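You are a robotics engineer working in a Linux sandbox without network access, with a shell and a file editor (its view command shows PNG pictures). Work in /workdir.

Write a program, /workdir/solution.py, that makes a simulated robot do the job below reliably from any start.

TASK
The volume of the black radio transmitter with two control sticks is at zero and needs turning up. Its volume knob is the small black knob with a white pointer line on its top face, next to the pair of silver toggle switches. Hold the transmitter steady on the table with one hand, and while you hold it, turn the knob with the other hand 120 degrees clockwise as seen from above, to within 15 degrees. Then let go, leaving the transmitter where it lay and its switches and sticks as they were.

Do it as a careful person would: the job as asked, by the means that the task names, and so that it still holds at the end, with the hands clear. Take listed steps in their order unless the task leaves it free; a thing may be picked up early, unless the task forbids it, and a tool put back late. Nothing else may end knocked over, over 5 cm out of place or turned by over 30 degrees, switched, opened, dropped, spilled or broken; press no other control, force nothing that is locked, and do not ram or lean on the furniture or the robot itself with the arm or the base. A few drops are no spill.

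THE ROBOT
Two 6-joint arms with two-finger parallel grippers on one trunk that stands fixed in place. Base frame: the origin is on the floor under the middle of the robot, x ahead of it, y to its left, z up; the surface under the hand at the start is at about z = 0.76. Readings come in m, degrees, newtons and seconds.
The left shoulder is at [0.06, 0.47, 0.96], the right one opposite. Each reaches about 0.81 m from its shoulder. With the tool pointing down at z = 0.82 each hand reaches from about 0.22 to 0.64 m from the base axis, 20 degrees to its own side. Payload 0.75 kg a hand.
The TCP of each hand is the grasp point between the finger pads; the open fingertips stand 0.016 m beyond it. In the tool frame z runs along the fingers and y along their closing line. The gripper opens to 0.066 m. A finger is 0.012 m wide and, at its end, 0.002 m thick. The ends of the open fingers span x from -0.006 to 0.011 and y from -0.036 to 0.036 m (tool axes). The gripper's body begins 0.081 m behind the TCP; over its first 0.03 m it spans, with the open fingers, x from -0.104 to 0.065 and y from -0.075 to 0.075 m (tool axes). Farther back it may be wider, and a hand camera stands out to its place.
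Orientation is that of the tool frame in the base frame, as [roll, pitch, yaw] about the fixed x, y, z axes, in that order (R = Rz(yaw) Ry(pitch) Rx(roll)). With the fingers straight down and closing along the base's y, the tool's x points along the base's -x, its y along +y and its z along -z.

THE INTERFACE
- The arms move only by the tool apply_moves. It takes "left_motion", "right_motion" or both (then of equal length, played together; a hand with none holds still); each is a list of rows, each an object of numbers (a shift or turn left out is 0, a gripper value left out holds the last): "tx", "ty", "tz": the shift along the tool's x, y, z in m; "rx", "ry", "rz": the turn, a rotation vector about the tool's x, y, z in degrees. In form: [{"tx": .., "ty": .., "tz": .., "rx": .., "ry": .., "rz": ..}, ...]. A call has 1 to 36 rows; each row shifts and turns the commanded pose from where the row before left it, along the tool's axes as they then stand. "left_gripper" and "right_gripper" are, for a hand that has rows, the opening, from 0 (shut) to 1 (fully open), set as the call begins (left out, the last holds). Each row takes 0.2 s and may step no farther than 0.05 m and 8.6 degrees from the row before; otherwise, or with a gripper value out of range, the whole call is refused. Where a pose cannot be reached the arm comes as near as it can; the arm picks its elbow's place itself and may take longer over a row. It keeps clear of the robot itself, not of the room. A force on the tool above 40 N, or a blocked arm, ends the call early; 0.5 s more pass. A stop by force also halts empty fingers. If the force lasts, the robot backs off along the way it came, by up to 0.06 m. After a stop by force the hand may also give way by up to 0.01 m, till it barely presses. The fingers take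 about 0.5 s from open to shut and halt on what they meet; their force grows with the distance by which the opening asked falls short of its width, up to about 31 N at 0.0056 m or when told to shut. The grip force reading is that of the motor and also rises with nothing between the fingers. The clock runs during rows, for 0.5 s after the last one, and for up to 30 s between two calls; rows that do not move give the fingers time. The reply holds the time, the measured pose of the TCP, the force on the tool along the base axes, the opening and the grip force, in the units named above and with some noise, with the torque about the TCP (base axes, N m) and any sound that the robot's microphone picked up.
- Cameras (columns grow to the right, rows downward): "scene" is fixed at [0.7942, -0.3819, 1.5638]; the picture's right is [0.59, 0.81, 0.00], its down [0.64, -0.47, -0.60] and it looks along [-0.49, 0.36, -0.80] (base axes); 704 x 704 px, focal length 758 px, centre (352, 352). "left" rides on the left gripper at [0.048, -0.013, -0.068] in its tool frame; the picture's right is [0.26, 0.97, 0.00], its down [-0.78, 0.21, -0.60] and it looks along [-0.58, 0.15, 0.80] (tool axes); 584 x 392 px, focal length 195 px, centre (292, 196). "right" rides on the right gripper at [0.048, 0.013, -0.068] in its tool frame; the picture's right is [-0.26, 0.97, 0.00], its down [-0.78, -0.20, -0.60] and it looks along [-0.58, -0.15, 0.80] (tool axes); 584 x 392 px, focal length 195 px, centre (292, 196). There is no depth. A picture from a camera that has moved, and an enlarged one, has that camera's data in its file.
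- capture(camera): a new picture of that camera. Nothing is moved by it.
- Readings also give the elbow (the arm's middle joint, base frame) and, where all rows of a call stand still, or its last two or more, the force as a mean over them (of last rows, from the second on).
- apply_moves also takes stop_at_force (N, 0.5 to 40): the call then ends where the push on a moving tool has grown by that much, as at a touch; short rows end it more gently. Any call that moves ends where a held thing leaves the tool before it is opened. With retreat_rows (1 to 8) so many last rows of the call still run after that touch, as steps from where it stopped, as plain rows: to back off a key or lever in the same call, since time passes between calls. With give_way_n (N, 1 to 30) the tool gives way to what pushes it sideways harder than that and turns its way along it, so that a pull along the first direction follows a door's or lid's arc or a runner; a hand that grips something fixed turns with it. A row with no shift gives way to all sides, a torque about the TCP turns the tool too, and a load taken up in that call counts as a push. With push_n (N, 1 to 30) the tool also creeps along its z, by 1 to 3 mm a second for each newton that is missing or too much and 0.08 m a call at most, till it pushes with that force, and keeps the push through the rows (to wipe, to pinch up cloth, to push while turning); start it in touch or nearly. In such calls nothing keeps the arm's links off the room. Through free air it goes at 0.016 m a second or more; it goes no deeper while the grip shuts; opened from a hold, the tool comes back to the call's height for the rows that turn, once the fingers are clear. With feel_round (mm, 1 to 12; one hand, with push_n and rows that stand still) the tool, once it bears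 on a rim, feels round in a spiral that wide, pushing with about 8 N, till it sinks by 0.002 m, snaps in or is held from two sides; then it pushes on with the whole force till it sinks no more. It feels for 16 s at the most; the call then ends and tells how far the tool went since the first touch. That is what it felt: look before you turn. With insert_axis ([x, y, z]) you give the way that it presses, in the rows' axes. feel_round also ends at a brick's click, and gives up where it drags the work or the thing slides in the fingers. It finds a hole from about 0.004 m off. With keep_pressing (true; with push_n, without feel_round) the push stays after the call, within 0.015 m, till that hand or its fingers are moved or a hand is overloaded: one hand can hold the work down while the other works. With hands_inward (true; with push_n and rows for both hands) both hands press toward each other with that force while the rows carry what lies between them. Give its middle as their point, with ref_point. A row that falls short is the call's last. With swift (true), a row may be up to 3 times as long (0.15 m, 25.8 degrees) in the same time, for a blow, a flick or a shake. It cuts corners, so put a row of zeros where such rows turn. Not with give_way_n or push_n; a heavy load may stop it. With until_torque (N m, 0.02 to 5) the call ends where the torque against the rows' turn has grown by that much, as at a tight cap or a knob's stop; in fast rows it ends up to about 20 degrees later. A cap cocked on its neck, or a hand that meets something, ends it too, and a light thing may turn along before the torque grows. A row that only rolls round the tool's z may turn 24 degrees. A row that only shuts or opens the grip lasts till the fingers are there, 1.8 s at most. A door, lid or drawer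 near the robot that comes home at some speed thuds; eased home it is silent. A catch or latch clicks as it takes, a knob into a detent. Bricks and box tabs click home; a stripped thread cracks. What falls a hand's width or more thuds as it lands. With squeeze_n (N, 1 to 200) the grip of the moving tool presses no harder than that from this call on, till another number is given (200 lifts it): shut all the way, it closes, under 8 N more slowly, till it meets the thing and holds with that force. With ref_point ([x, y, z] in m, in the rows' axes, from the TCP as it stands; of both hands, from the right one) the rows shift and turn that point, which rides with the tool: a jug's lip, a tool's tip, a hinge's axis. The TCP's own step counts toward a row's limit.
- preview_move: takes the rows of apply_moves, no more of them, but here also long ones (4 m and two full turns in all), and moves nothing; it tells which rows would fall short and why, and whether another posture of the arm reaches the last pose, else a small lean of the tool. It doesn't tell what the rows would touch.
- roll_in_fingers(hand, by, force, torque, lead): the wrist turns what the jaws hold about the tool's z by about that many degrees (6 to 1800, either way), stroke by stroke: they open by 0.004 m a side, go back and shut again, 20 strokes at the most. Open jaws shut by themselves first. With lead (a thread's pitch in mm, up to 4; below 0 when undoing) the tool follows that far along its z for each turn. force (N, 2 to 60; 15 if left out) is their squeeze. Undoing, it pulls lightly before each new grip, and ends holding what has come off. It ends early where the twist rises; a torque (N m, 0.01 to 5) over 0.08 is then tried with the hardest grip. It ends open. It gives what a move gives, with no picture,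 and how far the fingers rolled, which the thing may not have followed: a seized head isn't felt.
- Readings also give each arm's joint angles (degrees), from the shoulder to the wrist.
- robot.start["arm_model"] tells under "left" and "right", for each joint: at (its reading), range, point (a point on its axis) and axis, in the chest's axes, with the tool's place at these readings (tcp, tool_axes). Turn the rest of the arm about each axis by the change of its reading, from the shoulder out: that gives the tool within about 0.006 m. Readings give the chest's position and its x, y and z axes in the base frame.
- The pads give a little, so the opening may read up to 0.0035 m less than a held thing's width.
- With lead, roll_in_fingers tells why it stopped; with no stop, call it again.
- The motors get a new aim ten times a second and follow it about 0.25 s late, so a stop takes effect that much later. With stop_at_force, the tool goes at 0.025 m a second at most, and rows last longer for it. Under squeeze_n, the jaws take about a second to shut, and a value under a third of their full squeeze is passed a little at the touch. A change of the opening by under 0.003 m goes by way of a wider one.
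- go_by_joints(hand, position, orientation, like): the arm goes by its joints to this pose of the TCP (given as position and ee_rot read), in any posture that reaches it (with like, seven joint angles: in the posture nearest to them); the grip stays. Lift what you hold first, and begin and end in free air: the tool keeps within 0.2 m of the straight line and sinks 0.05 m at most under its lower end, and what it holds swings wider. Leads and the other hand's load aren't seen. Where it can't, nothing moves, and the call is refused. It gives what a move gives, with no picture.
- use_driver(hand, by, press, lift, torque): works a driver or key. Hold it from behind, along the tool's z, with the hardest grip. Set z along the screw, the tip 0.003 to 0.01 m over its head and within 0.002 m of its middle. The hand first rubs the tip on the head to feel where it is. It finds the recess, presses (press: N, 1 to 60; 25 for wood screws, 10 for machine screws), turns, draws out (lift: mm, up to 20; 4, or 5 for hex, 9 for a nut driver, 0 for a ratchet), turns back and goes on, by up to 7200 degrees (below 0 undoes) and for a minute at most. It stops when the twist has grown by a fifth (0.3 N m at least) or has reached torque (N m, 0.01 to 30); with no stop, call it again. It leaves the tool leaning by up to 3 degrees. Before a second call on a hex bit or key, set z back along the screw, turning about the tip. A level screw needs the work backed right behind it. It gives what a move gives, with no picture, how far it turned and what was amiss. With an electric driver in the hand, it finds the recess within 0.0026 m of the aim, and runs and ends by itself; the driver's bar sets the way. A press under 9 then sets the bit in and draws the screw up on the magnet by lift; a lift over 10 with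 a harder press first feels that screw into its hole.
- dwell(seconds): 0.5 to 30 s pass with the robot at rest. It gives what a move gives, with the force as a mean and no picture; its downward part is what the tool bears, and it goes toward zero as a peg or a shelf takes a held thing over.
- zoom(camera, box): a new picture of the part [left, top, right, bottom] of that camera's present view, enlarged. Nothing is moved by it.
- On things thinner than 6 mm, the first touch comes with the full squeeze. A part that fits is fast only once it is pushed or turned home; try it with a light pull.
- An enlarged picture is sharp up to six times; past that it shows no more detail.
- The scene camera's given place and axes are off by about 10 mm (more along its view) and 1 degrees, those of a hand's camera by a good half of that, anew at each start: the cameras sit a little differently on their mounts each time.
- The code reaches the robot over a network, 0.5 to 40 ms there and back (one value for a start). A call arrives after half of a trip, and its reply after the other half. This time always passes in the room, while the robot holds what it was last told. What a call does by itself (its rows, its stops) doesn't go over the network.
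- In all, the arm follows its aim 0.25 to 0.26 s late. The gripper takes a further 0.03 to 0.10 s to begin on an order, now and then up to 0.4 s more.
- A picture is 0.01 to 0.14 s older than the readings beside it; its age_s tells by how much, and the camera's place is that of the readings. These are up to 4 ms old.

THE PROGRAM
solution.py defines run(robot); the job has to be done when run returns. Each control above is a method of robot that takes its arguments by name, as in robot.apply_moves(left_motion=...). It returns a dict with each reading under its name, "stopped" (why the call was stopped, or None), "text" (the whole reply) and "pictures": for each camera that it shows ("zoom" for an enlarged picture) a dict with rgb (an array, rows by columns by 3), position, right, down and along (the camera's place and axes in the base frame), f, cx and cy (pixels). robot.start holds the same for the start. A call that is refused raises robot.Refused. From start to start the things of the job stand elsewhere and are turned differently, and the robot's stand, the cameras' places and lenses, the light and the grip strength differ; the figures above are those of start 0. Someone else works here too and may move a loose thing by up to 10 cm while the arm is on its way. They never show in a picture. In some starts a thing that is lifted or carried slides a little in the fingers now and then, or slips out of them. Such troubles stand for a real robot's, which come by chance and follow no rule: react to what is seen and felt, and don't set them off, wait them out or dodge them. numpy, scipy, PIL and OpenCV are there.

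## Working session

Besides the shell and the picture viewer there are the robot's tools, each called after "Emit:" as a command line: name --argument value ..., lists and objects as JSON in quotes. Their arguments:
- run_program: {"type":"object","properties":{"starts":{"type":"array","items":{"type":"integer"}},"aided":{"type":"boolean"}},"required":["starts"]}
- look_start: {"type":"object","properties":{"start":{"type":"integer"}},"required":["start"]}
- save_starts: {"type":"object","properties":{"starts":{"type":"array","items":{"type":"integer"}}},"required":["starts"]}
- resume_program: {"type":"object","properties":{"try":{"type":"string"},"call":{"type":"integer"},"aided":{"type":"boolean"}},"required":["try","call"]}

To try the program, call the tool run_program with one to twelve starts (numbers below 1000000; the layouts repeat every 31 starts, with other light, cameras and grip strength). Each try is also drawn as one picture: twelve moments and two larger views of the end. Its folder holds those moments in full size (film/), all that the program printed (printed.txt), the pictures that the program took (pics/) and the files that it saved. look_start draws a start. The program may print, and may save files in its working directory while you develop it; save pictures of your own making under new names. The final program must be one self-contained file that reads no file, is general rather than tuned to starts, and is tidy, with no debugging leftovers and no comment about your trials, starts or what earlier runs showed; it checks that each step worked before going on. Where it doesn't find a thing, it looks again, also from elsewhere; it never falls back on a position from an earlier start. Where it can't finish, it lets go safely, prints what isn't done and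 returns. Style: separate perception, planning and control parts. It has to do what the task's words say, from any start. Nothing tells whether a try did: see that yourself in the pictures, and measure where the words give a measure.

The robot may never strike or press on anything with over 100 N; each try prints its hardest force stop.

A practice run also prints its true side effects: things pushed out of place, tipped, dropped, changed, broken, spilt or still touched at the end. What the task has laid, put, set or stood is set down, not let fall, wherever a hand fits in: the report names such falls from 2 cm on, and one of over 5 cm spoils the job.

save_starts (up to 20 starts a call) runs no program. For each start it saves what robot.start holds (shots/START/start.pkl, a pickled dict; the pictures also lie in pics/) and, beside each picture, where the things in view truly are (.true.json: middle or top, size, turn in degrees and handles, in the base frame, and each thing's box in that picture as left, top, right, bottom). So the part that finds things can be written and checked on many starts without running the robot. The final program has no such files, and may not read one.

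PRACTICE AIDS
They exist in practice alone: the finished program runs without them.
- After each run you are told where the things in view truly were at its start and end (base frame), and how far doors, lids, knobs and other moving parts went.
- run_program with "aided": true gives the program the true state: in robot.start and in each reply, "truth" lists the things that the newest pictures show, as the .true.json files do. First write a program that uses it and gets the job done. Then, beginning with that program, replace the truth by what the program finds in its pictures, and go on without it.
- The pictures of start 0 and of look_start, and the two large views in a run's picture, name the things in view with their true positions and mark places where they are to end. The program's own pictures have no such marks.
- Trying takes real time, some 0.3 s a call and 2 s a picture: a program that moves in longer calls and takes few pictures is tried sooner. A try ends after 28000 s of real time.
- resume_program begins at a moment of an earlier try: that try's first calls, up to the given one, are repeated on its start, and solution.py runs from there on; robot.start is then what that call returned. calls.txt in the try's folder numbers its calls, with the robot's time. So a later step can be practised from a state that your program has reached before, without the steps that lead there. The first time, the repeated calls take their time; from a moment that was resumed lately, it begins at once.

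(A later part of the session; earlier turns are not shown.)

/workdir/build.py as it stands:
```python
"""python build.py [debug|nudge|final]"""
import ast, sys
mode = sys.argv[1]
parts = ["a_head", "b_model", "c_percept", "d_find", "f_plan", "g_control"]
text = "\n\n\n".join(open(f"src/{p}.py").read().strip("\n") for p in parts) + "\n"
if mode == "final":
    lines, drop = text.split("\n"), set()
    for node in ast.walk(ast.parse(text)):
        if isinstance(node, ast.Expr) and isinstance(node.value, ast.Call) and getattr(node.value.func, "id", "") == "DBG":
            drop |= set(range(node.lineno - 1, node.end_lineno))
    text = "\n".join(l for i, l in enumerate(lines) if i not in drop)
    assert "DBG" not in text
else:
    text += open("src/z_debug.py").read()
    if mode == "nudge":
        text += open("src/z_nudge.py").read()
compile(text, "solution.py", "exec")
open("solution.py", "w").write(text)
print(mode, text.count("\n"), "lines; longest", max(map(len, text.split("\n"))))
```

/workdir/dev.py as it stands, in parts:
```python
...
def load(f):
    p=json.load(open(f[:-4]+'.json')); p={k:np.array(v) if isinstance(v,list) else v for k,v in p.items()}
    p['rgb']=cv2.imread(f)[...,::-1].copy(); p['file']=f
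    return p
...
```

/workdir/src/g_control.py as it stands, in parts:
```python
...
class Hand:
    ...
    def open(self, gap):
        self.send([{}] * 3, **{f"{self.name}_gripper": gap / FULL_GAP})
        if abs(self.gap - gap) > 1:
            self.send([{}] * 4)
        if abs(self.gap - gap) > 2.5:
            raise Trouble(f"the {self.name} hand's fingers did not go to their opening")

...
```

```bash
cd /workdir && cat src/c_percept.py src/d_find.py src/z_debug.py src/z_nudge.py; cat t_plan.py t_why2.py dbg.sh; ls runs | tail -30
```

```text
# --------------------------------------------------------------------------
# Perception
# --------------------------------------------------------------------------

class View:
    """A picture with its pinhole camera; `pose` is the camera's stated place."""

    def __init__(self, picture):
        self.rgb = np.asarray(picture["rgb"])
        self.shade = np.log(self.rgb.astype(np.float32).mean(axis=2) + 12)
        self.size = np.array(self.shade.shape[::-1])
        self.focal = picture["f"]
        self.centre = np.array([picture["cx"], picture["cy"]]) - 0.5
        axes = np.column_stack([picture[name] for name in ("right", "down", "along")])
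        self.pose = frame(Rotation.from_matrix(axes).as_matrix(), 1000 * np.asarray(picture["position"]))
        self.usable = np.ones(self.shade.shape, np.uint8)

    def pixels(self, pose, points):
        """Where points fall whose frame has this pose before the camera."""
        seen = apply(pose, points)
        return self.focal * seen[..., :2] / np.maximum(seen[..., 2:], 1.0) + self.centre

    def sample(self, image, pixels, border=cv2.BORDER_REPLICATE):
        pixels = np.clip(pixels, -1e4, 1e4).astype(np.float32)
        flat = pixels.reshape(len(pixels), -1, 2)
        values = cv2.remap(image, flat, None, cv2.INTER_LINEAR, borderMode=border)
        return values.reshape(pixels.shape[:-1] + image.shape[2:])

    def shows(self, pixels):
        return self.sample(self.usable, pixels, cv2.BORDER_CONSTANT) > 0

    def hide_hull(self, pose, points):
        cv2.fillConvexPoly(self.usable, cv2.convexHull(np.int32(self.pixels(pose, points))), 0)

    def hide_balls(self, pose, solid):
        seen = placed_balls(pose, solid)
        for centre, (depth, radius) in zip(self.pixels(pose, solid[:, :3]), seen[:, 2:]):
            if depth > 2 * radius:
                cv2.circle(self.usable, tuple(np.int32(centre)), int(self.focal * (radius + 6) / depth), 0, -1)

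    def edge_frames(self, pose, edges):
        """Each edge point's pixel, its direction, its bright side and the pixels in a millimetre."""
        pixels = self.pixels(pose, edges.points)
        along = unit(self.pixels(pose, edges.points + 0.1 * edges.tangents) - pixels)
        scale = self.focal / np.maximum(apply(pose, edges.points)[:, 2], 1.0)
        return pixels, along, along[:, ::-1] * (1, -1), scale


Fit = namedtuple("Fit", "pose matched visible")


def search_shift(view, poses, edges, shifts, blur):
    """These poses, each moved by the shift that suits it, in the order of how well their edges match."""
    sigma = max(0.7, blur * np.median(view.edge_frames(poses[0], edges)[3]))
    slope = np.dstack(np.gradient(cv2.GaussianBlur(view.shade, (0, 0), sigma))[::-1]) * sigma
    slope = np.float32(slope * view.usable[..., None] / (np.linalg.norm(slope, axis=2, keepdims=True) + 0.04))
    best = []
    for pose in poses:
        bright = view.edge_frames(pose, edges)[2]
        pixels = view.pixels(pose, shifts[:, None] + edges.points)
        scores = (view.sample(slope, pixels, cv2.BORDER_CONSTANT) * bright).sum(axis=(1, 2))
        best.append((scores.max(), pose @ shift(shifts[scores.argmax()])))
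    return [pose for _, pose in sorted(best, key=lambda entry: -entry[0])]


def measure_edges(view, pose, edges, reach, contrast):
    """How far each edge truly lies to its bright side, and whether it was found and is in view."""
    pixels, along, bright, scale = view.edge_frames(pose, edges)
    step, sigma = 0.1, max(0.25, 0.7 / np.median(scale))
    offsets = np.arange(-reach - 3 * sigma, reach + 3 * sigma, step)
    across = offsets[:, None, None] * bright[:, None, None] + np.c_[[-0.3, 0, 0.3]] * along[:, None, None]
    probes = pixels[:, None, None] + scale[:, None, None, None] * across
    visible = view.shows(probes[:, [0, -1], 1]).all(axis=1)
    profile = view.sample(view.shade, probes).mean(axis=2)
    rise = ndimage.gaussian_filter1d(profile, sigma / step, axis=1, order=1) * 2.5 * sigma / step
    left, middle, right = rise[:, :-2], rise[:, 1:-1], rise[:, 2:]
    offsets = offsets[1:-1]
    peaks = (middle >= left) & (middle > right) & (middle > contrast) & (abs(offsets) < reach)
    merit = peaks * np.sqrt(abs(middle)) * np.exp(-0.5 * (offsets / reach) ** 2)
    pick = np.arange(len(merit)), merit.argmax(axis=1)
    bend = np.minimum(left[pick] - 2 * middle[pick] + right[pick], -1e-9)
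    distance = offsets[pick[1]] + step * np.clip(0.5 * (left[pick] - right[pick]) / bend, -1, 1)
    return distance, visible & peaks[pick], visible


def fit_edges(view, pose, edges, pivot, slack, reaches, contrast=0.06):
    """Refine a pose by its edges.  `slack` is how many degrees and mm it may well be off at `pivot`, by axis."""
    weight = np.diag(np.asarray(slack, float) ** -2)
    moved = np.zeros(6)

    def placed(x):
        return pose @ shift(x[3:]) @ turn(x[:3], pivot)

    for reach in reaches:
        distance, found, visible = measure_edges(view, placed(moved), edges, reach, contrast)
        pixels, _, bright, scale = view.edge_frames(placed(moved), edges)
        slopes = np.column_stack([
            ((view.pixels(placed(moved + 0.01 * e), edges.points) - pixels) * bright).sum(axis=1) / scale / 0.01
            for e in np.eye(6)])
        noise, change = max(reach / 4, 0.3 / np.median(scale)), np.zeros(6)
        for _ in range(8):
            misfit = distance - slopes @ change
            trust = found / (noise ** 2 + misfit ** 2) / 2
            information = slopes.T @ (trust[:, None] * slopes) + weight
            change = np.linalg.solve(information, slopes.T @ (trust * distance) - weight @ moved)
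        moved += change
    return Fit(placed(moved), found & (abs(misfit) < 2 * noise), visible)


def face_sketch(cell, half):
    """The face's shades and its outline, drawn on a square of 2 * half millimetres."""
    def fill(image, corners, value):
        cv2.fillPoly(image, [np.int32(np.round(np.asarray(corners) + half))], value)

    shades = np.zeros((2 * half + 1, 2 * half + 1), np.float32)
    outline = shades.copy()
    fill(outline, FACE, 1)
    fill(shades, rectangle(*BEZEL), -0.15)
    fill(shades, rectangle(*SCREEN), 0.3)
    fill(shades, PLATE, 1.1)
    for at in GIMBALS:
        fill(shades, ring(at, 24, 24), -0.3)
        fill(shades, ring(at, 21, 24), 0.45)
    for at in NUTS:
        fill(shades, ring(at, 3.5, 6), 0.8)
    for at in BUTTONS:
        fill(shades, rectangle(-5.5, 5.5, -4.4, 4.4) + at, 0.8)
    return cv2.GaussianBlur(shades, (0, 0), 0.6 * cell), outline


def shell_sketch(sight, cell, half):
    """The dark shell on a light table, as seen along `sight`, and the part of the drawing that counts."""
    shell = np.zeros((2 * half + 1, 2 * half + 1), np.float32)
    for *centre, radius in SHELL_BALLS:
        at = (centre - sight * centre[2] / sight[2])[:2] + half
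        cv2.ellipse(shell, (tuple(at), (2 * radius / -sight[2], 2 * radius), heading(sight)), 1, -1)
    return -cv2.GaussianBlur(shell, (0, 0), cell), cv2.dilate(shell, np.ones((41, 41)))


def likeness(shade, shown, sketch, mask):
    """The correlation of a sketch with a partly shown picture, at every shift."""
    n, a, aa, b, bb, ab = (cv2.matchTemplate(image, kernel * mask, cv2.TM_CCORR) for image, kernel in (
        (shown, 1), (shade * shown, 1), (shade ** 2 * shown, 1),
        (shown, sketch), (shown, sketch ** 2), (shade * shown, sketch)))
    n = np.maximum(n, 1)
    variances = np.maximum(aa - a * a / n, 0.01 * n) * np.maximum(bb - b * b / n, 0.01 * n)
    return (ab - a * b / n) / np.sqrt(variances) * np.sqrt(n / mask.sum())


def face_candidates(view, camera, area, height, count):
    """Poses within `area` (x and y limits) of a level plane that look most like the transmitter."""
    cell, half = 3, 135
    columns, rows = (np.arange(low - half, high + half, cell / 2) for low, high in area)
    plane = np.dstack([*np.meshgrid(columns, rows), np.full((len(rows), len(columns)), height)])
    pixels = view.pixels(inv(camera), plane)
    shown = view.shows(pixels)[::2, ::2].astype(np.float32)
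    shade = cv2.GaussianBlur(view.sample(view.shade, pixels) - view.shade.mean(), (0, 0), 1.0)[::2, ::2]
    sight = unit(np.r_[np.mean(area, axis=1), height] - camera[:3, 3])
    scores, yaws, face = [], np.arange(0, 360, 6), face_sketch(cell, half)
    for yaw in yaws:
        spin = cv2.getRotationMatrix2D((half, half), -float(yaw), 1)
        shell = shell_sketch(sight @ turn(Z * yaw)[:3, :3], cell, half)
        scores.append(sum(
            likeness(shade, shown, *(cv2.warpAffine(image, spin, image.shape)[::cell, ::cell] for image in sketch))
            for sketch in (face, shell)))
    scores = np.array(scores)
    best, best_yaw = scores.max(axis=0), yaws[scores.argmax(axis=0)]
    peaks = np.argwhere(best == ndimage.maximum_filter(best, 9))
    peaks = sorted(peaks, key=lambda at: -best[tuple(at)])[:count]
    return [shift((area[0][0] + cell * i, area[1][0] + cell * j, height)) @ turn(Z * best_yaw[j, i])
            for j, i in peaks if best[j, i] > 0.4]


def best_fit(view, guesses, edges, pivot, slack, reaches):
    """The pose that the best of these guesses leads to, if most of the edges in view bear it out."""
    fits = [fit_edges(view, pose, edges, pivot, slack, reaches) for pose in guesses]
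    fit = max(fits, key=lambda fit: fit.matched.sum())
    DBG("fit", fit.matched.sum(), fit.visible.sum(), view=view, pose=fit.pose, edges=edges, fit=fit)
    return fit.pose if fit.matched.sum() >= max(45, 0.6 * fit.visible.sum()) else None


def fit_face(view, pose, leeway, tilts=((0, 0),)):
    """The transmitter's pose before the camera, from one that is off by up to `leeway` mm; or None."""
    in_view = FACE_EDGES.points[view.shows(view.pixels(pose, FACE_EDGES.points))]
    if len(in_view) < 60:
        return None
    pivot, steps = in_view.mean(axis=0), np.arange(-leeway, leeway + 1, 1.5)
    sight, sparse = inv(pose)[:3, 3] - pivot, Edges(*(part[::3] for part in FACE_EDGES))
    guesses = [pose @ shift(sight * nearer) @ turn((*tilt, yaw), pivot)
               for tilt, yaw, nearer in product(tilts, (-6, -3, 0, 3, 6), np.linspace(-0.12, 0.12, 7))]
    guesses = search_shift(view, guesses, sparse, grid(steps, steps, [0]), 1.3)[:4]
    return best_fit(view, guesses, FACE_EDGES, pivot, (4, 4, 4, 10, 10, 10), (4, 3, 2, 1.2, 0.8, 0.6))


def fit_tilted_face(view, pose, leeway):
    """The same where the camera's tilt is not well known."""
    return fit_face(view, pose, leeway, tilts=[(0, 0), *ring((0, 0), 4, 4)])


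def fit_outline(view, pose, leeway):
    """The same from close to a handle, where little of the face shows: only a slide on the table is sought."""
    edges, steps = joined([FACE_EDGES, handle_edges(inv(pose)[:3, 3])]), np.arange(-leeway, leeway + 1, 1.5)
    in_view = edges.points[view.shows(view.pixels(pose, edges.points))]
    if len(in_view) < 45:
        return None
    guesses = search_shift(view, [pose], edges, grid(steps, steps, [0]), 1.3)
    return best_fit(view, guesses, edges, in_view.mean(axis=0), (0.2, 0.2, 1, 4, 4, 0.4), (5, 4, 3))


def fit_fingers(view, pose, gap):
    """The tool's pose before its own camera, from the outline of the fingers; or None."""
    edges, steps = finger_edges(gap), np.arange(-18, 19, 1.5)
    pose = search_shift(view, [pose], edges, grid(steps, steps, steps), 1.0)[0]
    fit = fit_edges(view, pose, edges, Z * TIP_Z, (0.5, 0.5, 0.5, 5, 5, 5), (3, 2, 1, 0.6), contrast=0.3)
    DBG("fingers", fit.matched.sum(), fit.visible.sum(), view=view, pose=fit.pose, edges=edges, fit=fit)
    return fit.pose if fit.matched.reshape(2, -1).mean(axis=1).min() > 0.8 else None


def read_pointer(view, pose):
    """The heading of the knob's white line on the transmitter's face, or None.  The glinting rim is left out."""
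    outward = np.c_[ring((0, 0), 1, 360), np.zeros(360)][:, None, None]
    along, across = np.arange(0.5, 3.8, 0.2), np.arange(-2.4, 2.5, 0.1)
    probes = KNOB_TOP + outward * along[:, None] + np.cross(Z, outward) * across[:, None, None]
    ridges = -16 * ndimage.gaussian_filter1d(view.sample(view.shade, view.pixels(pose, probes)), 4, axis=1, order=2)
    ridges = ridges[:, abs(across) < 0.85]
    best = np.unravel_index(ridges.mean(axis=2).argmax(), ridges.shape[:2])
    DBG("ridge", best, ridges[best].mean(), ridges[best].min())
    return float(best[0]) if ridges[best].min() > 0.12 else None




_N = [0]
def DBG(*args, view=None, pose=None, edges=None, fit=None, image=None):
    np.set_printoptions(precision=2, suppress=True, linewidth=250)
    _N[0] += 1
    if view is not None:
        im = (255 * (view.rgb / 255.) ** .6).astype(np.uint8)
        im[view.usable == 0] //= np.array([1, 2, 2], np.uint8)
        im = cv2.resize(im, None, fx=2, fy=2)
        for p, m, v in zip(view.pixels(pose, edges.points), fit.matched, fit.visible):
            if v: cv2.circle(im, tuple(np.int32(np.round(2 * p + .5))), 2, (0, 255, 0) if m else (255, 0, 0), -1)
        cv2.imwrite(f"d{_N[0]:03d}_{args[0]}.jpg", im[..., ::-1])
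    if image is not None:
        cv2.imwrite(f"d{_N[0]:03d}_{args[0]}.jpg", cv2.normalize(image, None, 0, 255, cv2.NORM_MINMAX)[::-1].astype(np.uint8))
    with open("debug.txt", "a") as f:
        print(_N[0], *args, file=f)


_look = Job.look
_state = {"n": 0}
def _shifted_look(self, name, fits, about, leeway):
    out = _look(self, name, fits, about, leeway)
    if _state["n"] == 1 and _state["late"]:
        _nudge(self)
    return out
def _nudge(self):
    _state["n"] = 2
    for hand in self.hands.values():
        hand.site.face = shift(_state["d"]) @ hand.site.face @ turn(Z * _state["yaw"])
    DBG("NUDGE", _state)
    print("nudge", _state)
_plan = Job.make_plan
def _shifted_plan(self):
    if _state["n"] == 0:
        rng = np.random.default_rng(int(abs(self.hands["left"].site.face[0, 3]) * 1000))
        a, d = rng.uniform(0, 6.28), rng.uniform(25, 100)
        _state.update(n=1, d=np.round(d * np.array([np.cos(a), np.sin(a), 0])), late=rng.random() < 0.4, yaw=round(rng.uniform(-10, 10)))
        if not _state["late"]:
            _nudge(self)
    _plan(self)
Job.look, Job.make_plan = _shifted_look, _shifted_plan
from dev import *
import time,sys
exec(''.join(open(f'src/{f}.py').read() for f in('a_head','b_model','f_plan')))
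for i in map(int,sys.argv[1:]):
    s=pickle.load(open(f'shots/{i}/start.pkl','rb')); sites=[Site(Arm(s,h)) for h in('left','right')]
    P=POSES[i%31]; TX=frame(Rz(P[2]),[P[0]*1000,P[1]*1000,811.5]); t=time.time()
    for a in sites: a.face=TX
    post={a.name:a.arm.posture(lookout(a.arm,TX[:3,3])) for a in sites}
    fails=[]
    for rep in range(int(os.environ.get('REPS',1))):
        try: p=plan_job(sites,post,fails)
        except Trouble as e: print(i,e); continue
        a=sites[p.turner=='right']; b=sites[p.turner!='right']; g=p.hold.grip
        room=clearance(a.swept([post[a.name],*p.stroke.route],KNOB_GAP),b.swept(p.hold_route[-1:],p.hold.gap))
        k=p.stroke.grip; fails.append(k if os.environ.get('WHAT')=='stroke' else g)
        print(i,round(P[2]),p.turner[0],'lean',round(lean_of(k)),'ask',round(np.degrees(k[2,1])),'hd',round(heading(k[:3,0])),'elb',round(p.stroke.route[-1][2]),'c',round(p.stroke.cost),'| hold',g[:3,3].round(),'lean',round(lean_of(g)),'w',p.hold.width,'c',round(p.cost-p.stroke.cost),'elb',round(p.hold_route[-1][2]),round(p.hold_route[1][2]),'apart',round(room),'room',round(room_round(placed_balls(g,hand_balls(p.hold.gap)),p.hold)),round(time.time()-t),flush=True)
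from dev import *
import time,sys,collections
exec(''.join(open(f'src/{f}.py').read() for f in('a_head','b_model','f_plan')))
np.set_printoptions(precision=0,suppress=True,linewidth=200)
i=int(sys.argv[1])
s=pickle.load(open(f'shots/{i}/start.pkl','rb')); sites=[Site(Arm(s,h)) for h in('left','right')]
P=POSES[i%31]; TX=frame(Rz(P[2]),[P[0]*1000,P[1]*1000,811.5])
for a in sites: a.face=TX
post={a.name:a.arm.posture(lookout(a.arm,TX[:3,3])) for a in sites}
for a in sites:
    print(a.name,'shoulder',a.shoulder())
    for st in best_strokes(a,[]): print('  stroke',round(st.cost),'lean',round(lean_of(st.grip)),'ask',round(np.degrees(st.grip[2,1])),'hd',round(heading(st.grip[:3,0])),st.route[-1])
turner,holder=sites
for stroke in best_strokes(turner,[]):
    waiting = turner.swept([post[turner.name]], FULL_GAP)
    turning = turner.swept([post[turner.name], *stroke.route], KNOB_GAP)
    why=collections.Counter(); rows=[]
    for hold in [*pinches(), *presses(holder.shoulder())]:
        key=(tuple(np.round(apply(hold.grip,Z*16)/25)*25) if not hold.width else 'pinch')
        st=holder.arm.strain(holder.reading_at(hold.grip))
        if st==np.inf: why[key,'reach']+=1; continue
        hand=placed_balls(hold.grip,hand_balls(hold.gap))
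        room,apart=room_round(hand,hold),clearance(turning,hand)
        if room<5: why[key,'room']+=1; continue
        if apart<15: why[key,'apart']+=1; rows.append((round(apart),'apart',round(lean_of(hold.grip)),round(room))); continue
        if not misses_plinth(placed_balls(holder.face, hand)): why[key,'plinth']+=1; continue
        route=hold_route(holder,hold)
        if not route:
            j=holder.arm.solve(holder.reading_at(hold.grip))
            why[key,'route']+=1; rows.append((round(apart),'route',round(lean_of(hold.grip)),round(heading(-hold.grip[:3,2])),round(room),j)); continue
        a1,a2=clearance(turning, holder.swept(route[-1:], hold.gap)),clearance(waiting, holder.swept([post[holder.name], *route], hold.gap))
        why[key,'ok' if a1>15 and a2>25 else 'arms']+=1; rows.append((round(apart),'end',round(a1),round(a2),round(lean_of(hold.grip)),route[-1]))
    print('stroke hd',round(heading(stroke.grip[:3,0])))
    for k,v in why.items(): print('  ',k,v)
    for r in sorted(rows,key=lambda r:-r[0])[:10]: print('    ',r)
#!/bin/bash
# dbg.sh rundir [full]
f=$(ls -d /workdir/runs/$1 /workdir/runs/$1_* 2>/dev/null | head -1)/debug.txt
if [ "$2" = full ]; then sed 's/  */ /g; s/\[ /[/g; s/ \]/]/g' $f | cut -c1-220
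else sed 's/  */ /g; s/\[ /[/g; s/ \]/]/g; s/moved.*err/err/; s/ F \[.*\] t/ t/; s/droop.*tool/tool/' $f | grep -v -e ' pointer' -e ' shut' | cut -c1-200; fi
027_start42
028_start35
028_start44
028_start48
028_start50
028_start54
028_start56
028_start59
028_start60
029_start102
029_start113
029_start114
029_start139
029_start140
029_start150
029_start151
029_start93
029_start94
029_start99
030_start151
031_start106
031_start125
031_start133
031_start170
031_start182
031_start66
032_start125
033_start125
035_start125
036_start125
```

```bash
cd /workdir && cat solution.py | tail -40; cat runs/036_start125/printed.txt | head -40; cp solution.py probe_036.py; python build.py final
```

```text
        print(f"Not done: {'; '.join(undone)}.")
    else:
        print(f"Done: the knob is turned {job.turned:.0f} degrees clockwise and the hands are clear.")


_N = [0]
def DBG(*args, view=None, pose=None, edges=None, fit=None, image=None):
    np.set_printoptions(precision=2, suppress=True, linewidth=250)
    _N[0] += 1
    if view is not None:
        im = (255 * (view.rgb / 255.) ** .6).astype(np.uint8)
        im[view.usable == 0] //= np.array([1, 2, 2], np.uint8)
        im = cv2.resize(im, None, fx=2, fy=2)
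        for p, m, v in zip(view.pixels(pose, edges.points), fit.matched, fit.visible):
            if v: cv2.circle(im, tuple(np.int32(np.round(2 * p + .5))), 2, (0, 255, 0) if m else (255, 0, 0), -1)
        cv2.imwrite(f"d{_N[0]:03d}_{args[0]}.jpg", im[..., ::-1])
    if image is not None:
        cv2.imwrite(f"d{_N[0]:03d}_{args[0]}.jpg", cv2.normalize(image, None, 0, 255, cv2.NORM_MINMAX)[::-1].astype(np.uint8))
    with open("debug.txt", "a") as f:
        print(_N[0], *args, file=f)


def run(robot):
    np.set_printoptions(precision=1, suppress=True)
    job = Job(robot)
    hand = job.hands["right"]
    def go(tag, joints):
        t = job.link.readings["time"]
        try:
            hand.aim_anew(np.array(joints, float))
        except Trouble as e:
            print(tag, "trouble", e)
        print(tag, "want", np.array(joints), "got", hand.joints, hand.pose[:3, 3], round(job.link.readings["time"] - t, 1))
        return abs(hand.joints - joints).max() < 6
    goal = hand.arm.posture(lookout(hand.arm, np.array([341, 210, 811.5]), 0))
    home = hand.joints
    home[4] = hand.arm.high[4] - 1
    go("wrist", home + (0, -3, 0, 0, 0, 0))
    go("flex", home + (0, -21, 30, 0, 0, 0))
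    go("goal", goal)
wrist want [ 64.5  48.3  10.3   0.  125.   64.3] got [ 64.5  50.1  12.   -0.1 123.7  64.4] [ 281.8   -7.  1048.1] 0.9
flex want [ 64.5  30.3  40.3   0.  125.   64.3] got [ 64.5  32.6  40.2   0.2 124.5  64.5] [ 248.7  -73.6 1078.2] 1.2
goal want [56.  13.9 80.7 15.2 65.  52. ] got [56.1 16.2 80.6 15.  65.2 52.2] [ 300.5  -28.  1011.5] 1.9
final 1229 lines; longest 120
```

```bash
cd /workdir && ls shots | tr '\n' ' '; time python t_why2.py 9; ./dbg.sh 031_start133 | grep -v ' fit\| ridge' | head -120
```

```text
0 1 10 11 12 125 13 14 15 156 16 17 18 187 19 2 20 200 201 202 203 204 205 206 207 208 209 21 210 211 212 213 214 218 22 23 24 249 25 26 27 28 29 3 30 31 32 33 34 35 36 37 38 39 4 5 6 7 8 9 left shoulder [486. -37. 148.]
  stroke 1 lean 4 ask 0 hd -17 [ 44.  43.  68.  -0.  65. -21.]
  stroke 23 lean 16 ask 1 hd 147 [ 41.  36.  83.  10.  47. 134.]
right shoulder [-15. 758. 148.]
  stroke 132 lean 28 ask 24 hd -26 [ 55.  58.  44.   0.  50. 132.]
  stroke 142 lean 28 ask -25 hd 161 [ 55.  59.  43.  -0.  51. -55.]
stroke hd -17
   ('pinch', 'reach') 1092
   ((np.float64(25.0), np.float64(50.0), np.float64(0.0)), 'reach') 230
   ((np.float64(0.0), np.float64(50.0), np.float64(0.0)), 'reach') 9
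   ((np.float64(25.0), np.float64(75.0), np.float64(0.0)), 'reach') 4
   ((np.float64(25.0), np.float64(50.0), np.float64(0.0)), 'apart') 307
   ((np.float64(0.0), np.float64(50.0), np.float64(0.0)), 'apart') 11
   ((np.float64(25.0), np.float64(75.0), np.float64(0.0)), 'apart') 9
   ((np.float64(25.0), np.float64(50.0), np.float64(0.0)), 'room') 39
   ((np.float64(25.0), np.float64(50.0), np.float64(0.0)), 'plinth') 4
   ((np.float64(25.0), np.float64(75.0), np.float64(0.0)), 'plinth') 1
   ((np.float64(75.0), np.float64(-25.0), np.float64(-0.0)), 'reach') 569
   ((np.float64(75.0), np.float64(-50.0), np.float64(-0.0)), 'reach') 48
   ((np.float64(75.0), np.float64(-25.0), np.float64(-0.0)), 'room') 6
   ((np.float64(-75.0), np.float64(-25.0), np.float64(-0.0)), 'reach') 567
   ((np.float64(-75.0), np.float64(-50.0), np.float64(-0.0)), 'reach') 49
   ((np.float64(-75.0), np.float64(-25.0), np.float64(-0.0)), 'room') 9
   ((np.float64(75.0), np.float64(-50.0), np.float64(-25.0)), 'reach') 481
   ((np.float64(100.0), np.float64(-50.0), np.float64(-25.0)), 'reach') 96
   ((np.float64(100.0), np.float64(-50.0), np.float64(-0.0)), 'reach') 12
   ((np.float64(-100.0), np.float64(-50.0), np.float64(-25.0)), 'reach') 102
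   ((np.float64(-75.0), np.float64(-50.0), np.float64(-25.0)), 'reach') 477
   ((np.float64(-100.0), np.float64(-50.0), np.float64(-0.0)), 'reach') 12
     (13, 'apart', 70, 10)
     (13, 'apart', 70, 8)
     (12, 'apart', 75, 12)
     (9, 'apart', 75, 15)
     (9, 'apart', 75, 13)
     (8, 'apart', 65, 15)
     (8, 'apart', 70, 5)
     (7, 'apart', 65, 8)
     (7, 'apart', 75, 11)
     (6, 'apart', 75, 7)
stroke hd 147
   ('pinch', 'reach') 1092
   ((np.float64(25.0), np.float64(50.0), np.float64(0.0)), 'reach') 230
   ((np.float64(0.0), np.float64(50.0), np.float64(0.0)), 'reach') 9
   ((np.float64(25.0), np.float64(75.0), np.float64(0.0)), 'reach') 4
   ((np.float64(25.0), np.float64(50.0), np.float64(0.0)), 'apart') 307
   ((np.float64(0.0), np.float64(50.0), np.float64(0.0)), 'apart') 11
   ((np.float64(25.0), np.float64(75.0), np.float64(0.0)), 'apart') 9
   ((np.float64(25.0), np.float64(50.0), np.float64(0.0)), 'room') 39
   ((np.float64(25.0), np.float64(50.0), np.float64(0.0)), 'plinth') 4
   ((np.float64(25.0), np.float64(75.0), np.float64(0.0)), 'plinth') 1
   ((np.float64(75.0), np.float64(-25.0), np.float64(-0.0)), 'reach') 569
   ((np.float64(75.0), np.float64(-50.0), np.float64(-0.0)), 'reach') 48
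   ((np.float64(75.0), np.float64(-25.0), np.float64(-0.0)), 'room') 6
   ((np.float64(-75.0), np.float64(-25.0), np.float64(-0.0)), 'reach') 567
   ((np.float64(-75.0), np.float64(-50.0), np.float64(-0.0)), 'reach') 49
   ((np.float64(-75.0), np.float64(-25.0), np.float64(-0.0)), 'room') 9
   ((np.float64(75.0), np.float64(-50.0), np.float64(-25.0)), 'reach') 481
   ((np.float64(100.0), np.float64(-50.0), np.float64(-25.0)), 'reach') 96
   ((np.float64(100.0), np.float64(-50.0), np.float64(-0.0)), 'reach') 12
   ((np.float64(-100.0), np.float64(-50.0), np.float64(-25.0)), 'reach') 102
   ((np.float64(-75.0), np.float64(-50.0), np.float64(-25.0)), 'reach') 477
   ((np.float64(-100.0), np.float64(-50.0), np.float64(-0.0)), 'reach') 12
     (14, 'apart', 70, 14)
     (14, 'apart', 75, 12)
     (14, 'apart', 75, 7)
     (13, 'apart', 75, 15)
     (12, 'apart', 75, 13)
     (12, 'apart', 75, 11)
     (12, 'apart', 75, 12)
     (9, 'apart', 70, 11)
     (9, 'apart', 70, 5)
     (9, 'apart', 70, 8)
1 fingers 94 108
2 fingers 105 108
4 fingers 101 108
6 left face [449.27 180.17 808.75] 147.7 change [5.27 -37.83 -2.75] tool [191.28 -171.69 214.08]
8 right face [454.21 178.48 810.38] 147.0 change [-4.79 -3.52 -1.12] tool [-61.87 233.94 196.92]
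9 PLAN right lean 27.999999999999996 -26.206637776138848 [54.97 58.1 44.26 0.47 49.19 132.78] hold [88.36 -62.93 -25.] 0.0 29.0 [29.91 27.82 107.76 -3.8 46.28 102.92]
10 left err [1.17 -0.76 1.3] t 27.6
12 left face [455.14 175.06 809.23] 146.8 change [5.87 -5.11 0.48] tool [95.61 -62.65 125.82]
13 NUDGE {'n': 2, 'd': array([43., 11., 0.]), 'late': True, 'yaw': 1}
14 left err [-0.12 0.4 2.23] t 31.9
16 TROUBLE the left hand's camera does not see the transmitter where it was
17 left err [0.47 -0.11 0.1] t 33.4
18 left err [-0.64 0.12 1.47] t 37.2
19 left err [2.41 -1.31 4.32] t 39.0
20 left err [-0.44 1.33 4.75] t 43.2
23 left face [449.61 180.67 808.68] 147.8 change [-0.39 -1.33 -2.82] tool [192.79 -171.56 219.22]
25 right face [453.92 178.14 810.15] 146.9 change [-2.08 -3.86 -1.35] tool [-62.79 234.79 203.49]
26 PLAN right lean 27.999999999999996 -21.440835972413783 [50.73 62.28 36.15 16.62 57.35 118.84] hold [87.04 -57.07 -25.] 0.0 29.0 [30.69 27.97 107.5 -3.84 46.47 -76.13]
27 left err [-0.29 0.13 -0.02] t 66.1
29 left face [451.41 177.31 810.26] 147.2 change [1.81 -3.36 1.58] tool [91.36 -57.83 123.41]
30 left err [1.4 -1.68 -0.38] t 70.4
32 left face [449.22 175.83 810.42] 147.0 change [-2.19 -1.49 0.16] tool [84.08 -58.63 44.46]
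33 left err [1.26 -0.64 1.09] t 72.8
35 left face [448.99 175.41 810.3] 146.8 change [-0.23 -0.41 -0.12] tool [85.84 -57.43 11.21]
36 left err [-0.88 1.25 1.15] t 75.1
38 in place? 25.9 [-0.53 0.94 1.12]
39 left err [1.97 -1.05 4.99] t 79.6
40 pic [584 392]
41 held? 4.991257424002924 [-6.6, 2.4, 2.9]
42 in place? 25.9 [-0.44 1.02 1.12]
43 right err [0.4 0.33 1.94] t 84.5
45 right face [453.25 179.24 811.17] 147.3 change [-0.67 1.1 1.02] tool [-50.79 112.85 117.68]
46 right err [0.1 -1.15 -1.62] t 89.4
48 right face [454.11 178.96 811.58] 147.1 change [0.86 -0.28 0.41] tool [-52.39 94.53 34.73]
50 POINTER 92.0 0.0
51 line up [-0.1 1. -2.04]
52 right err [-1.67 -0.1 3.65] t 91.4
54 right face [454.11 178.82 811.36] 147.1 change [0. -0.14 -0.23] tool [-48.71 89.19 30.05]
56 POINTER 91.0 0.5
57 line up [1.39 0.82 3.89]
58 right err [-0.53 -0.44 -0.47] t 93.3
60 right face [454.05 178.87 811.64] 147.1 change [-0.06 0.05 0.28] tool [-49.98 89. 25.42]
62 POINTER 89.0 2.0
63 line up [0.12 0.73 -0.79]
64 right err [1.78 -1.88 0.19] t 95.2
66 right face [454.76 179.43 811.43] 147.3 change [0.71 0.56 -0.21] tool [-50.3 85.6 17.74]
68 POINTER 91.0 0.0
69 line up [-2.12 1.51 0.42]
70 right err [2.16 -0.19 3.83] t 97.0
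71 right err [2.21 -0.02 -0.06] t 98.3
72 right err [0.25 -1.23 0.08] t 99.7
73 right err [0.12 -0.09 0.21] t 101.0
75 right face [455.48 180.72 811.53] 147.5 change [0.72 1.29 0.11] tool [-48.12 85.72 17.44]
77 POINTER 91.0 0.0
78 line up [0.05 1.68 0.1]
79 right err [0.16 -0.2 -0.23] t 103.0
81 right face [455.74 180.99 811.15] 147.6 change [0.26 0.27 -0.39] tool [-48.4 84.49 17.5]
83 POINTER 89.0 2.0
84 line up [-0.12 0.43 0.18]
86 right face [455.67 180.94 810.76] 147.6 change [-0.07 -0.05 -0.39] tool [-46.34 84.28 19.19]
88 POINTER 91.0 0.0
89 line up [1.95 0.23 1.88]
90 right err [-0.47 1.16 1.38] t 106.4
91 right err [0.82 0.93 4.73] t 108.0
92 right err [0.5 0.43 3.89] t 109.4
93 right err [0.97 0.8 1.] t 110.7
94 right err [0.45 0.52 3.84] t 112.1
96 right face [455.82 181.45 811.21] 148.0 change [0.15 0.51 0.45] tool [-48. 84.15 20.74]
98 POINTER 89.0 2.0
99 line up [0.29 0.05 3.44]
100 right err [0.24 0.39 1.27] t 114.0
101 HELD UP stopped in row 4 (right hand): the force on the tool passed its limit at 40 N (the readings are from after the stop); the commanded pose is now the measured one ['left_joint angles: [30.9,
102 right err [0.44 0.33 0.78] t 117.3
104 right face [456.14 181.62 811.29] 147.8 change [0.32 0.17 0.08] tool [-48.47 83.72 18.04]
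106 POINTER 91.0 0.0
107 line up [-0.21 -0.35 0.72]
108 held? 4.973250028577581 [-4.7, 2.5, -0.7]
109 in place? 25.9 [0.63 3.22 1.1]
111 HELD UP stopped in row 4 (right hand): the force on the tool passed its limit at 40 N (the readings are from after the stop); the commanded pose is now the measured one ['left_joint angles: [30.9,
112 TROUBLE a move was held up (stopped in row 4 (right hand): the force on the tool passed its limit at 40 N (the readings are from after the stop); the commanded pose is now the measured one)
113 right err [0.02 -0.07 -0.01] t 124.4
114 HELD UP stopped in row 4 (right hand): the force on the tool passed its limit at 40 N (the readings are from after the stop); the commanded pose is now the measured one ['left_joint angles: [31.0,
115 HELD UP stopped in row 4 (right hand): the force on the tool passed its limit at 40 N (the readings are from after the stop); the commanded pose is now the measured one ['left_joint angles: [31.0,
116 right err [0.28 1.13 -10.76] t 131.7
117 right err [-0.98 0.46 4.37] t 134.8
118 left err [0. 0. 0.] t 136.9
119 left err [0.33 0.39 -0.08] t 140.9
120 left err [-0.1 -1.02 -3.49] t 143.0
121 left err [-2.09 1.37 2.9] t 148.2
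124 left face [449.61 182.19 808.85] 148.2 change [17.61 -23.81 -2.65] tool [192.87 -172.5 220.83]
126 right face [454.41 178.71 809.52] 147.3 change [-1.59 -3.29 -1.98] tool [-59.8 235.83 211.19]
127 PLAN right lean 27.999999999999996 161.07889047052097 [55.12 58.69 43.14 0.68 49.8 -55.33] hold [-88.36 -62.93 -25.] 0.0 29.0 [30.34 59.42 45.65 -2.72 76.87 76.52]
128 left err [-0.53 0.41 -2.1] t 175.4
130 left face [451.82 177.95 809.82] 148.7 change [2.21 -4.24 0.96] tool [-58.99 -64.38 121.94]
131 left err [-0.41 0.5 -1.74] t 180.0
133 left face [452.39 177.77 810.16] 148.5 change [0.57 -0.18 0.34] tool [-86.94 -63.3 42.92]
134 left err [-0.09 -1.1 -1.32] t 182.4
136 left face [452.79 177.55 810.42] 148.7 change [0.4 -0.22 0.26] tool [-88.62 -61.61 8.42]
137 left err [-1.5 0.05 -2.77] t 185.0
139 in place? 25.8 [-2.26 0.07 -3.97]
140 left err [1.62 -0.84 4.85] t 189.6
141 pic [584 392]
142 held? 4.854592996828387 [-28.0, 17.1, 2.8]
143 in place? 25.8 [-1.99 0.03 -4.11]
144 right err [-1.35 0.88 -8.56] t 196.4
146 right face [453.73 180.23 810.09] 147.5 change [-0.68 1.52 0.57] tool [-41.02 103.78 108.39]
147 right err [-1.63 -2.13 -6.31] t 201.4
149 right face [454.25 179.4 811.18] 147.4 change [0.52 -0.82 1.09] tool [-40.92 96.16 30.11]
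151 POINTER 62.0 29.0
152 line up [1.19 2.31 -7.46]
153 right err [-0.38 -0.76 -3.03] t 203.2
155 right face [454.28 179.61 810.65] 147.4 change [0.03 0.2 -0.53] tool [-42.22 94.93 35.02]
157 POINTER 60.0 31.0
158 line up [-0.32 1.07 -2.54]
159 right err [0.71 0.41 -4.97] t 205.1
161 right face [454.54 179.54 810.53] 147.3 change [0.26 -0.06 -0.12] tool [-42.35 87.64 22.08]
163 POINTER 61.0 30.0
164 line up [-0.25 -0.55 -4.91]
165 right err [-0.41 -0.44 -4.7] t 207.0
166 right err [-0.1 -0.55 -3.97] t 208.3
real	0m11.321s
user	0m10.832s
sys	0m0.647s
```

```bash
cd /workdir && python - <<'E'
import pickle,glob
r=[]
for f in glob.glob('shots/*/start.pkl'):
    s=pickle.load(open(f,'rb'))
    for h in('left','right'):
        r.append((s[h+'_joint angles'][3],h,f.split('/')[1],s[h+'_joint angles']))
for x in sorted(r)[:10]: print(x)
print(len(r))
print(s['arm_model']['right']['range'])
E
python t_plan.py $(seq 0 15) > p1.txt & python t_plan.py $(seq 16 30) > p2.txt; wait; cat p1.txt p2.txt; nproc
```

```text
(10.3, 'right', '125', [64.4, 51.3, 0.0, 10.3, 0.0, 119.2, 64.3])
(16.2, 'right', '15', [64.3, 48.2, 0.0, 16.2, 0.0, 116.5, 64.2])
(42.1, 'right', '156', [63.1, 34.3, 0.0, 42.1, 0.0, 104.5, 63.0])
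(44.8, 'right', '187', [62.9, 32.7, 0.0, 44.8, 0.0, 103.3, 62.8])
(49.1, 'left', '23', [62.5, 30.1, 0.0, 49.1, 0.1, 101.6, 62.4])
(49.5, 'left', '209', [62.4, 29.9, 0.0, 49.5, 0.1, 101.4, 62.3])
(50.5, 'left', '0', [61.3, 24.6, 0.0, 50.5, 0.0, 105.8, 61.2])
(51.5, 'right', '39', [61.6, 25.9, 0.0, 51.5, 0.0, 103.4, 61.5])
(55.2, 'left', '30', [60.4, 18.6, 0.0, 55.2, 0.1, 106.9, 60.3])
(57.6, 'left', '205', [60.9, 20.9, 0.0, 57.6, 0.0, 102.3, 60.8])
120
[[-175.0, 175.0], [-104.0, 70.0], [0.0, 0.0], [2.0, 178.0], [-175.0, 175.0], [-105.0, 126.0], [-175.0, 175.0]]
0 70 r lean 12 ask 6 hd -44 elb 57 c 28 | hold [ 83. -22.   5.] lean 45 w 0.0 c 47 elb 55 65 apart 49 room 10 8
1 -164 l lean 4 ask 1 hd -17 elb 90 c 1 | hold [20. 77. 13.] lean 75 w 0.0 c 72 elb 86 99 apart 27 room 13 9
2 115 r lean 0 ask 0 hd -17 elb 66 c 1 | hold [ 88. -63. -25.] lean 0 w 29.0 c 0 elb 89 86 apart 62 room 11 11
3 39 l lean 0 ask 0 hd -17 elb 64 c 1 | hold [-89. -67. -28.] lean 30 w 29.0 c 8 elb 79 79 apart 59 room 10 4
4 61 l lean 4 ask 4 hd -17 elb 57 c 3 | hold [-88. -63. -25.] lean 0 w 29.0 c 7 elb 50 46 apart 39 room 11 5
5 28 l lean 0 ask 0 hd -17 elb 65 c 1 | hold [-89. -67. -28.] lean 30 w 29.0 c 8 elb 108 110 apart 59 room 10 5
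6 80 l lean 20 ask -7 hd -178 elb 45 c 50 | hold [-90. -52. -23.] lean 20 w 31.0 c 24 elb 41 50 apart 48 room 6 13
7 158 r lean 4 ask 2 hd -17 elb 59 c 2 | hold [ 88. -63. -25.] lean 0 w 29.0 c 0 elb 82 79 apart 58 room 11 4
8 58 l lean 0 ask 0 hd -17 elb 69 c 1 | hold [-89. -57. -25.] lean 31 w 31.0 c 14 elb 50 51 apart 49 room 9 6
9 148 r lean 28 ask 24 hd -26 elb 44 c 132 | hold [ 88. -63. -25.] lean 0 w 29.0 c 0 elb 109 106 apart 97 room 11 10
10 123 r lean 8 ask 8 hd -17 elb 51 c 14 | hold [ 88. -63. -25.] lean 0 w 29.0 c 3 elb 45 40 apart 69 room 11 4
11 124 r lean 0 ask 0 hd -17 elb 74 c 1 | hold [ 88. -63. -25.] lean 0 w 29.0 c 0 elb 66 63 apart 62 room 11 4
12 99 r lean 0 ask 0 hd -17 elb 69 c 1 | hold [ 88. -63. -25.] lean 0 w 29.0 c 0 elb 58 54 apart 62 room 11 3
13 70 l lean 4 ask 1 hd -17 elb 71 c 1 | hold [-88. -63. -25.] lean 0 w 29.0 c 9 elb 57 53 apart 33 room 11 4
14 152 r lean 8 ask 8 hd -17 elb 45 c 20 | hold [ 88. -63. -25.] lean 0 w 29.0 c 0 elb 84 81 apart 69 room 11 4
15 73 l lean 0 ask 0 hd -17 elb 106 c 1 | hold [-97. -51.  -5.] lean 50 w 0.0 c 47 elb 52 62 apart 59 room 28 4
16 34 l lean 16 ask 11 hd -36 elb 45 c 45 | hold [-88. -54. -23.] lean 14 w 31.0 c 8 elb 57 61 apart 54 room 9 4
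17 36 l lean 12 ask 11 hd -32 elb 48 c 30 | hold [-88. -63. -25.] lean 0 w 29.0 c 1 elb 95 93 apart 48 room 11 11
18 135 r lean 16 ask 10 hd -36 elb 46 c 45 | hold [ 88. -63. -25.] lean 0 w 29.0 c 0 elb 107 105 apart 87 room 11 10
19 57 l lean 8 ask 8 hd -21 elb 48 c 16 | hold [-89. -65. -26.] lean 10 w 29.0 c 2 elb 66 62 apart 51 room 11 4
20 84 l lean 4 ask 0 hd -17 elb 57 c 1 | hold [-88. -63. -25.] lean 0 w 29.0 c 16 elb 39 33 apart 24 room 11 7
21 70 l lean 8 ask 8 hd -13 elb 45 c 21 | hold [-87. -43. -21.] lean 22 w 34.0 c 25 elb 50 57 apart 34 room 7 7
22 125 r lean 16 ask 11 hd -40 elb 46 c 44 | hold [ 85. -42. -20.] lean 10 w 34.0 c 8 elb 55 57 apart 70 room 9 3
23 148 r lean 0 ask 0 hd -17 elb 81 c 1 | hold [ 88. -63. -25.] lean 0 w 29.0 c 0 elb 67 64 apart 62 room 11 3
24 19 l lean 12 ask 11 hd -21 elb 40 c 44 | hold [-88. -63. -25.] lean 0 w 29.0 c 2 elb 50 45 apart 48 room 11 4
25 44 l lean 4 ask 4 hd -17 elb 57 c 3 | hold [-89. -66. -27.] lean 20 w 29.0 c 8 elb 47 44 apart 53 room 10 5
26 68 l lean 0 ask 0 hd -17 elb 103 c 1 | hold [-97. -49.  -5.] lean 50 w 0.0 c 49 elb 53 66 apart 47 room 36 5
27 92 r lean 8 ask 7 hd -17 elb 48 c 25 | hold [ 84. -24.   6.] lean 40 w 0.0 c 44 elb 54 63 apart 54 room 19 6
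28 22 l lean 0 ask 0 hd -17 elb 74 c 1 | hold [-89. -67. -28.] lean 30 w 29.0 c 8 elb 108 111 apart 59 room 10 4
29 134 r lean 4 ask 4 hd -17 elb 58 c 3 | hold [ 88. -63. -25.] lean 0 w 29.0 c 0 elb 84 81 apart 65 room 11 4
30 64 l lean 8 ask 8 hd -13 elb 52 c 13 | hold [-88. -63. -25.] lean 0 w 29.0 c 8 elb 40 34 apart 45 room 11 7
2
```

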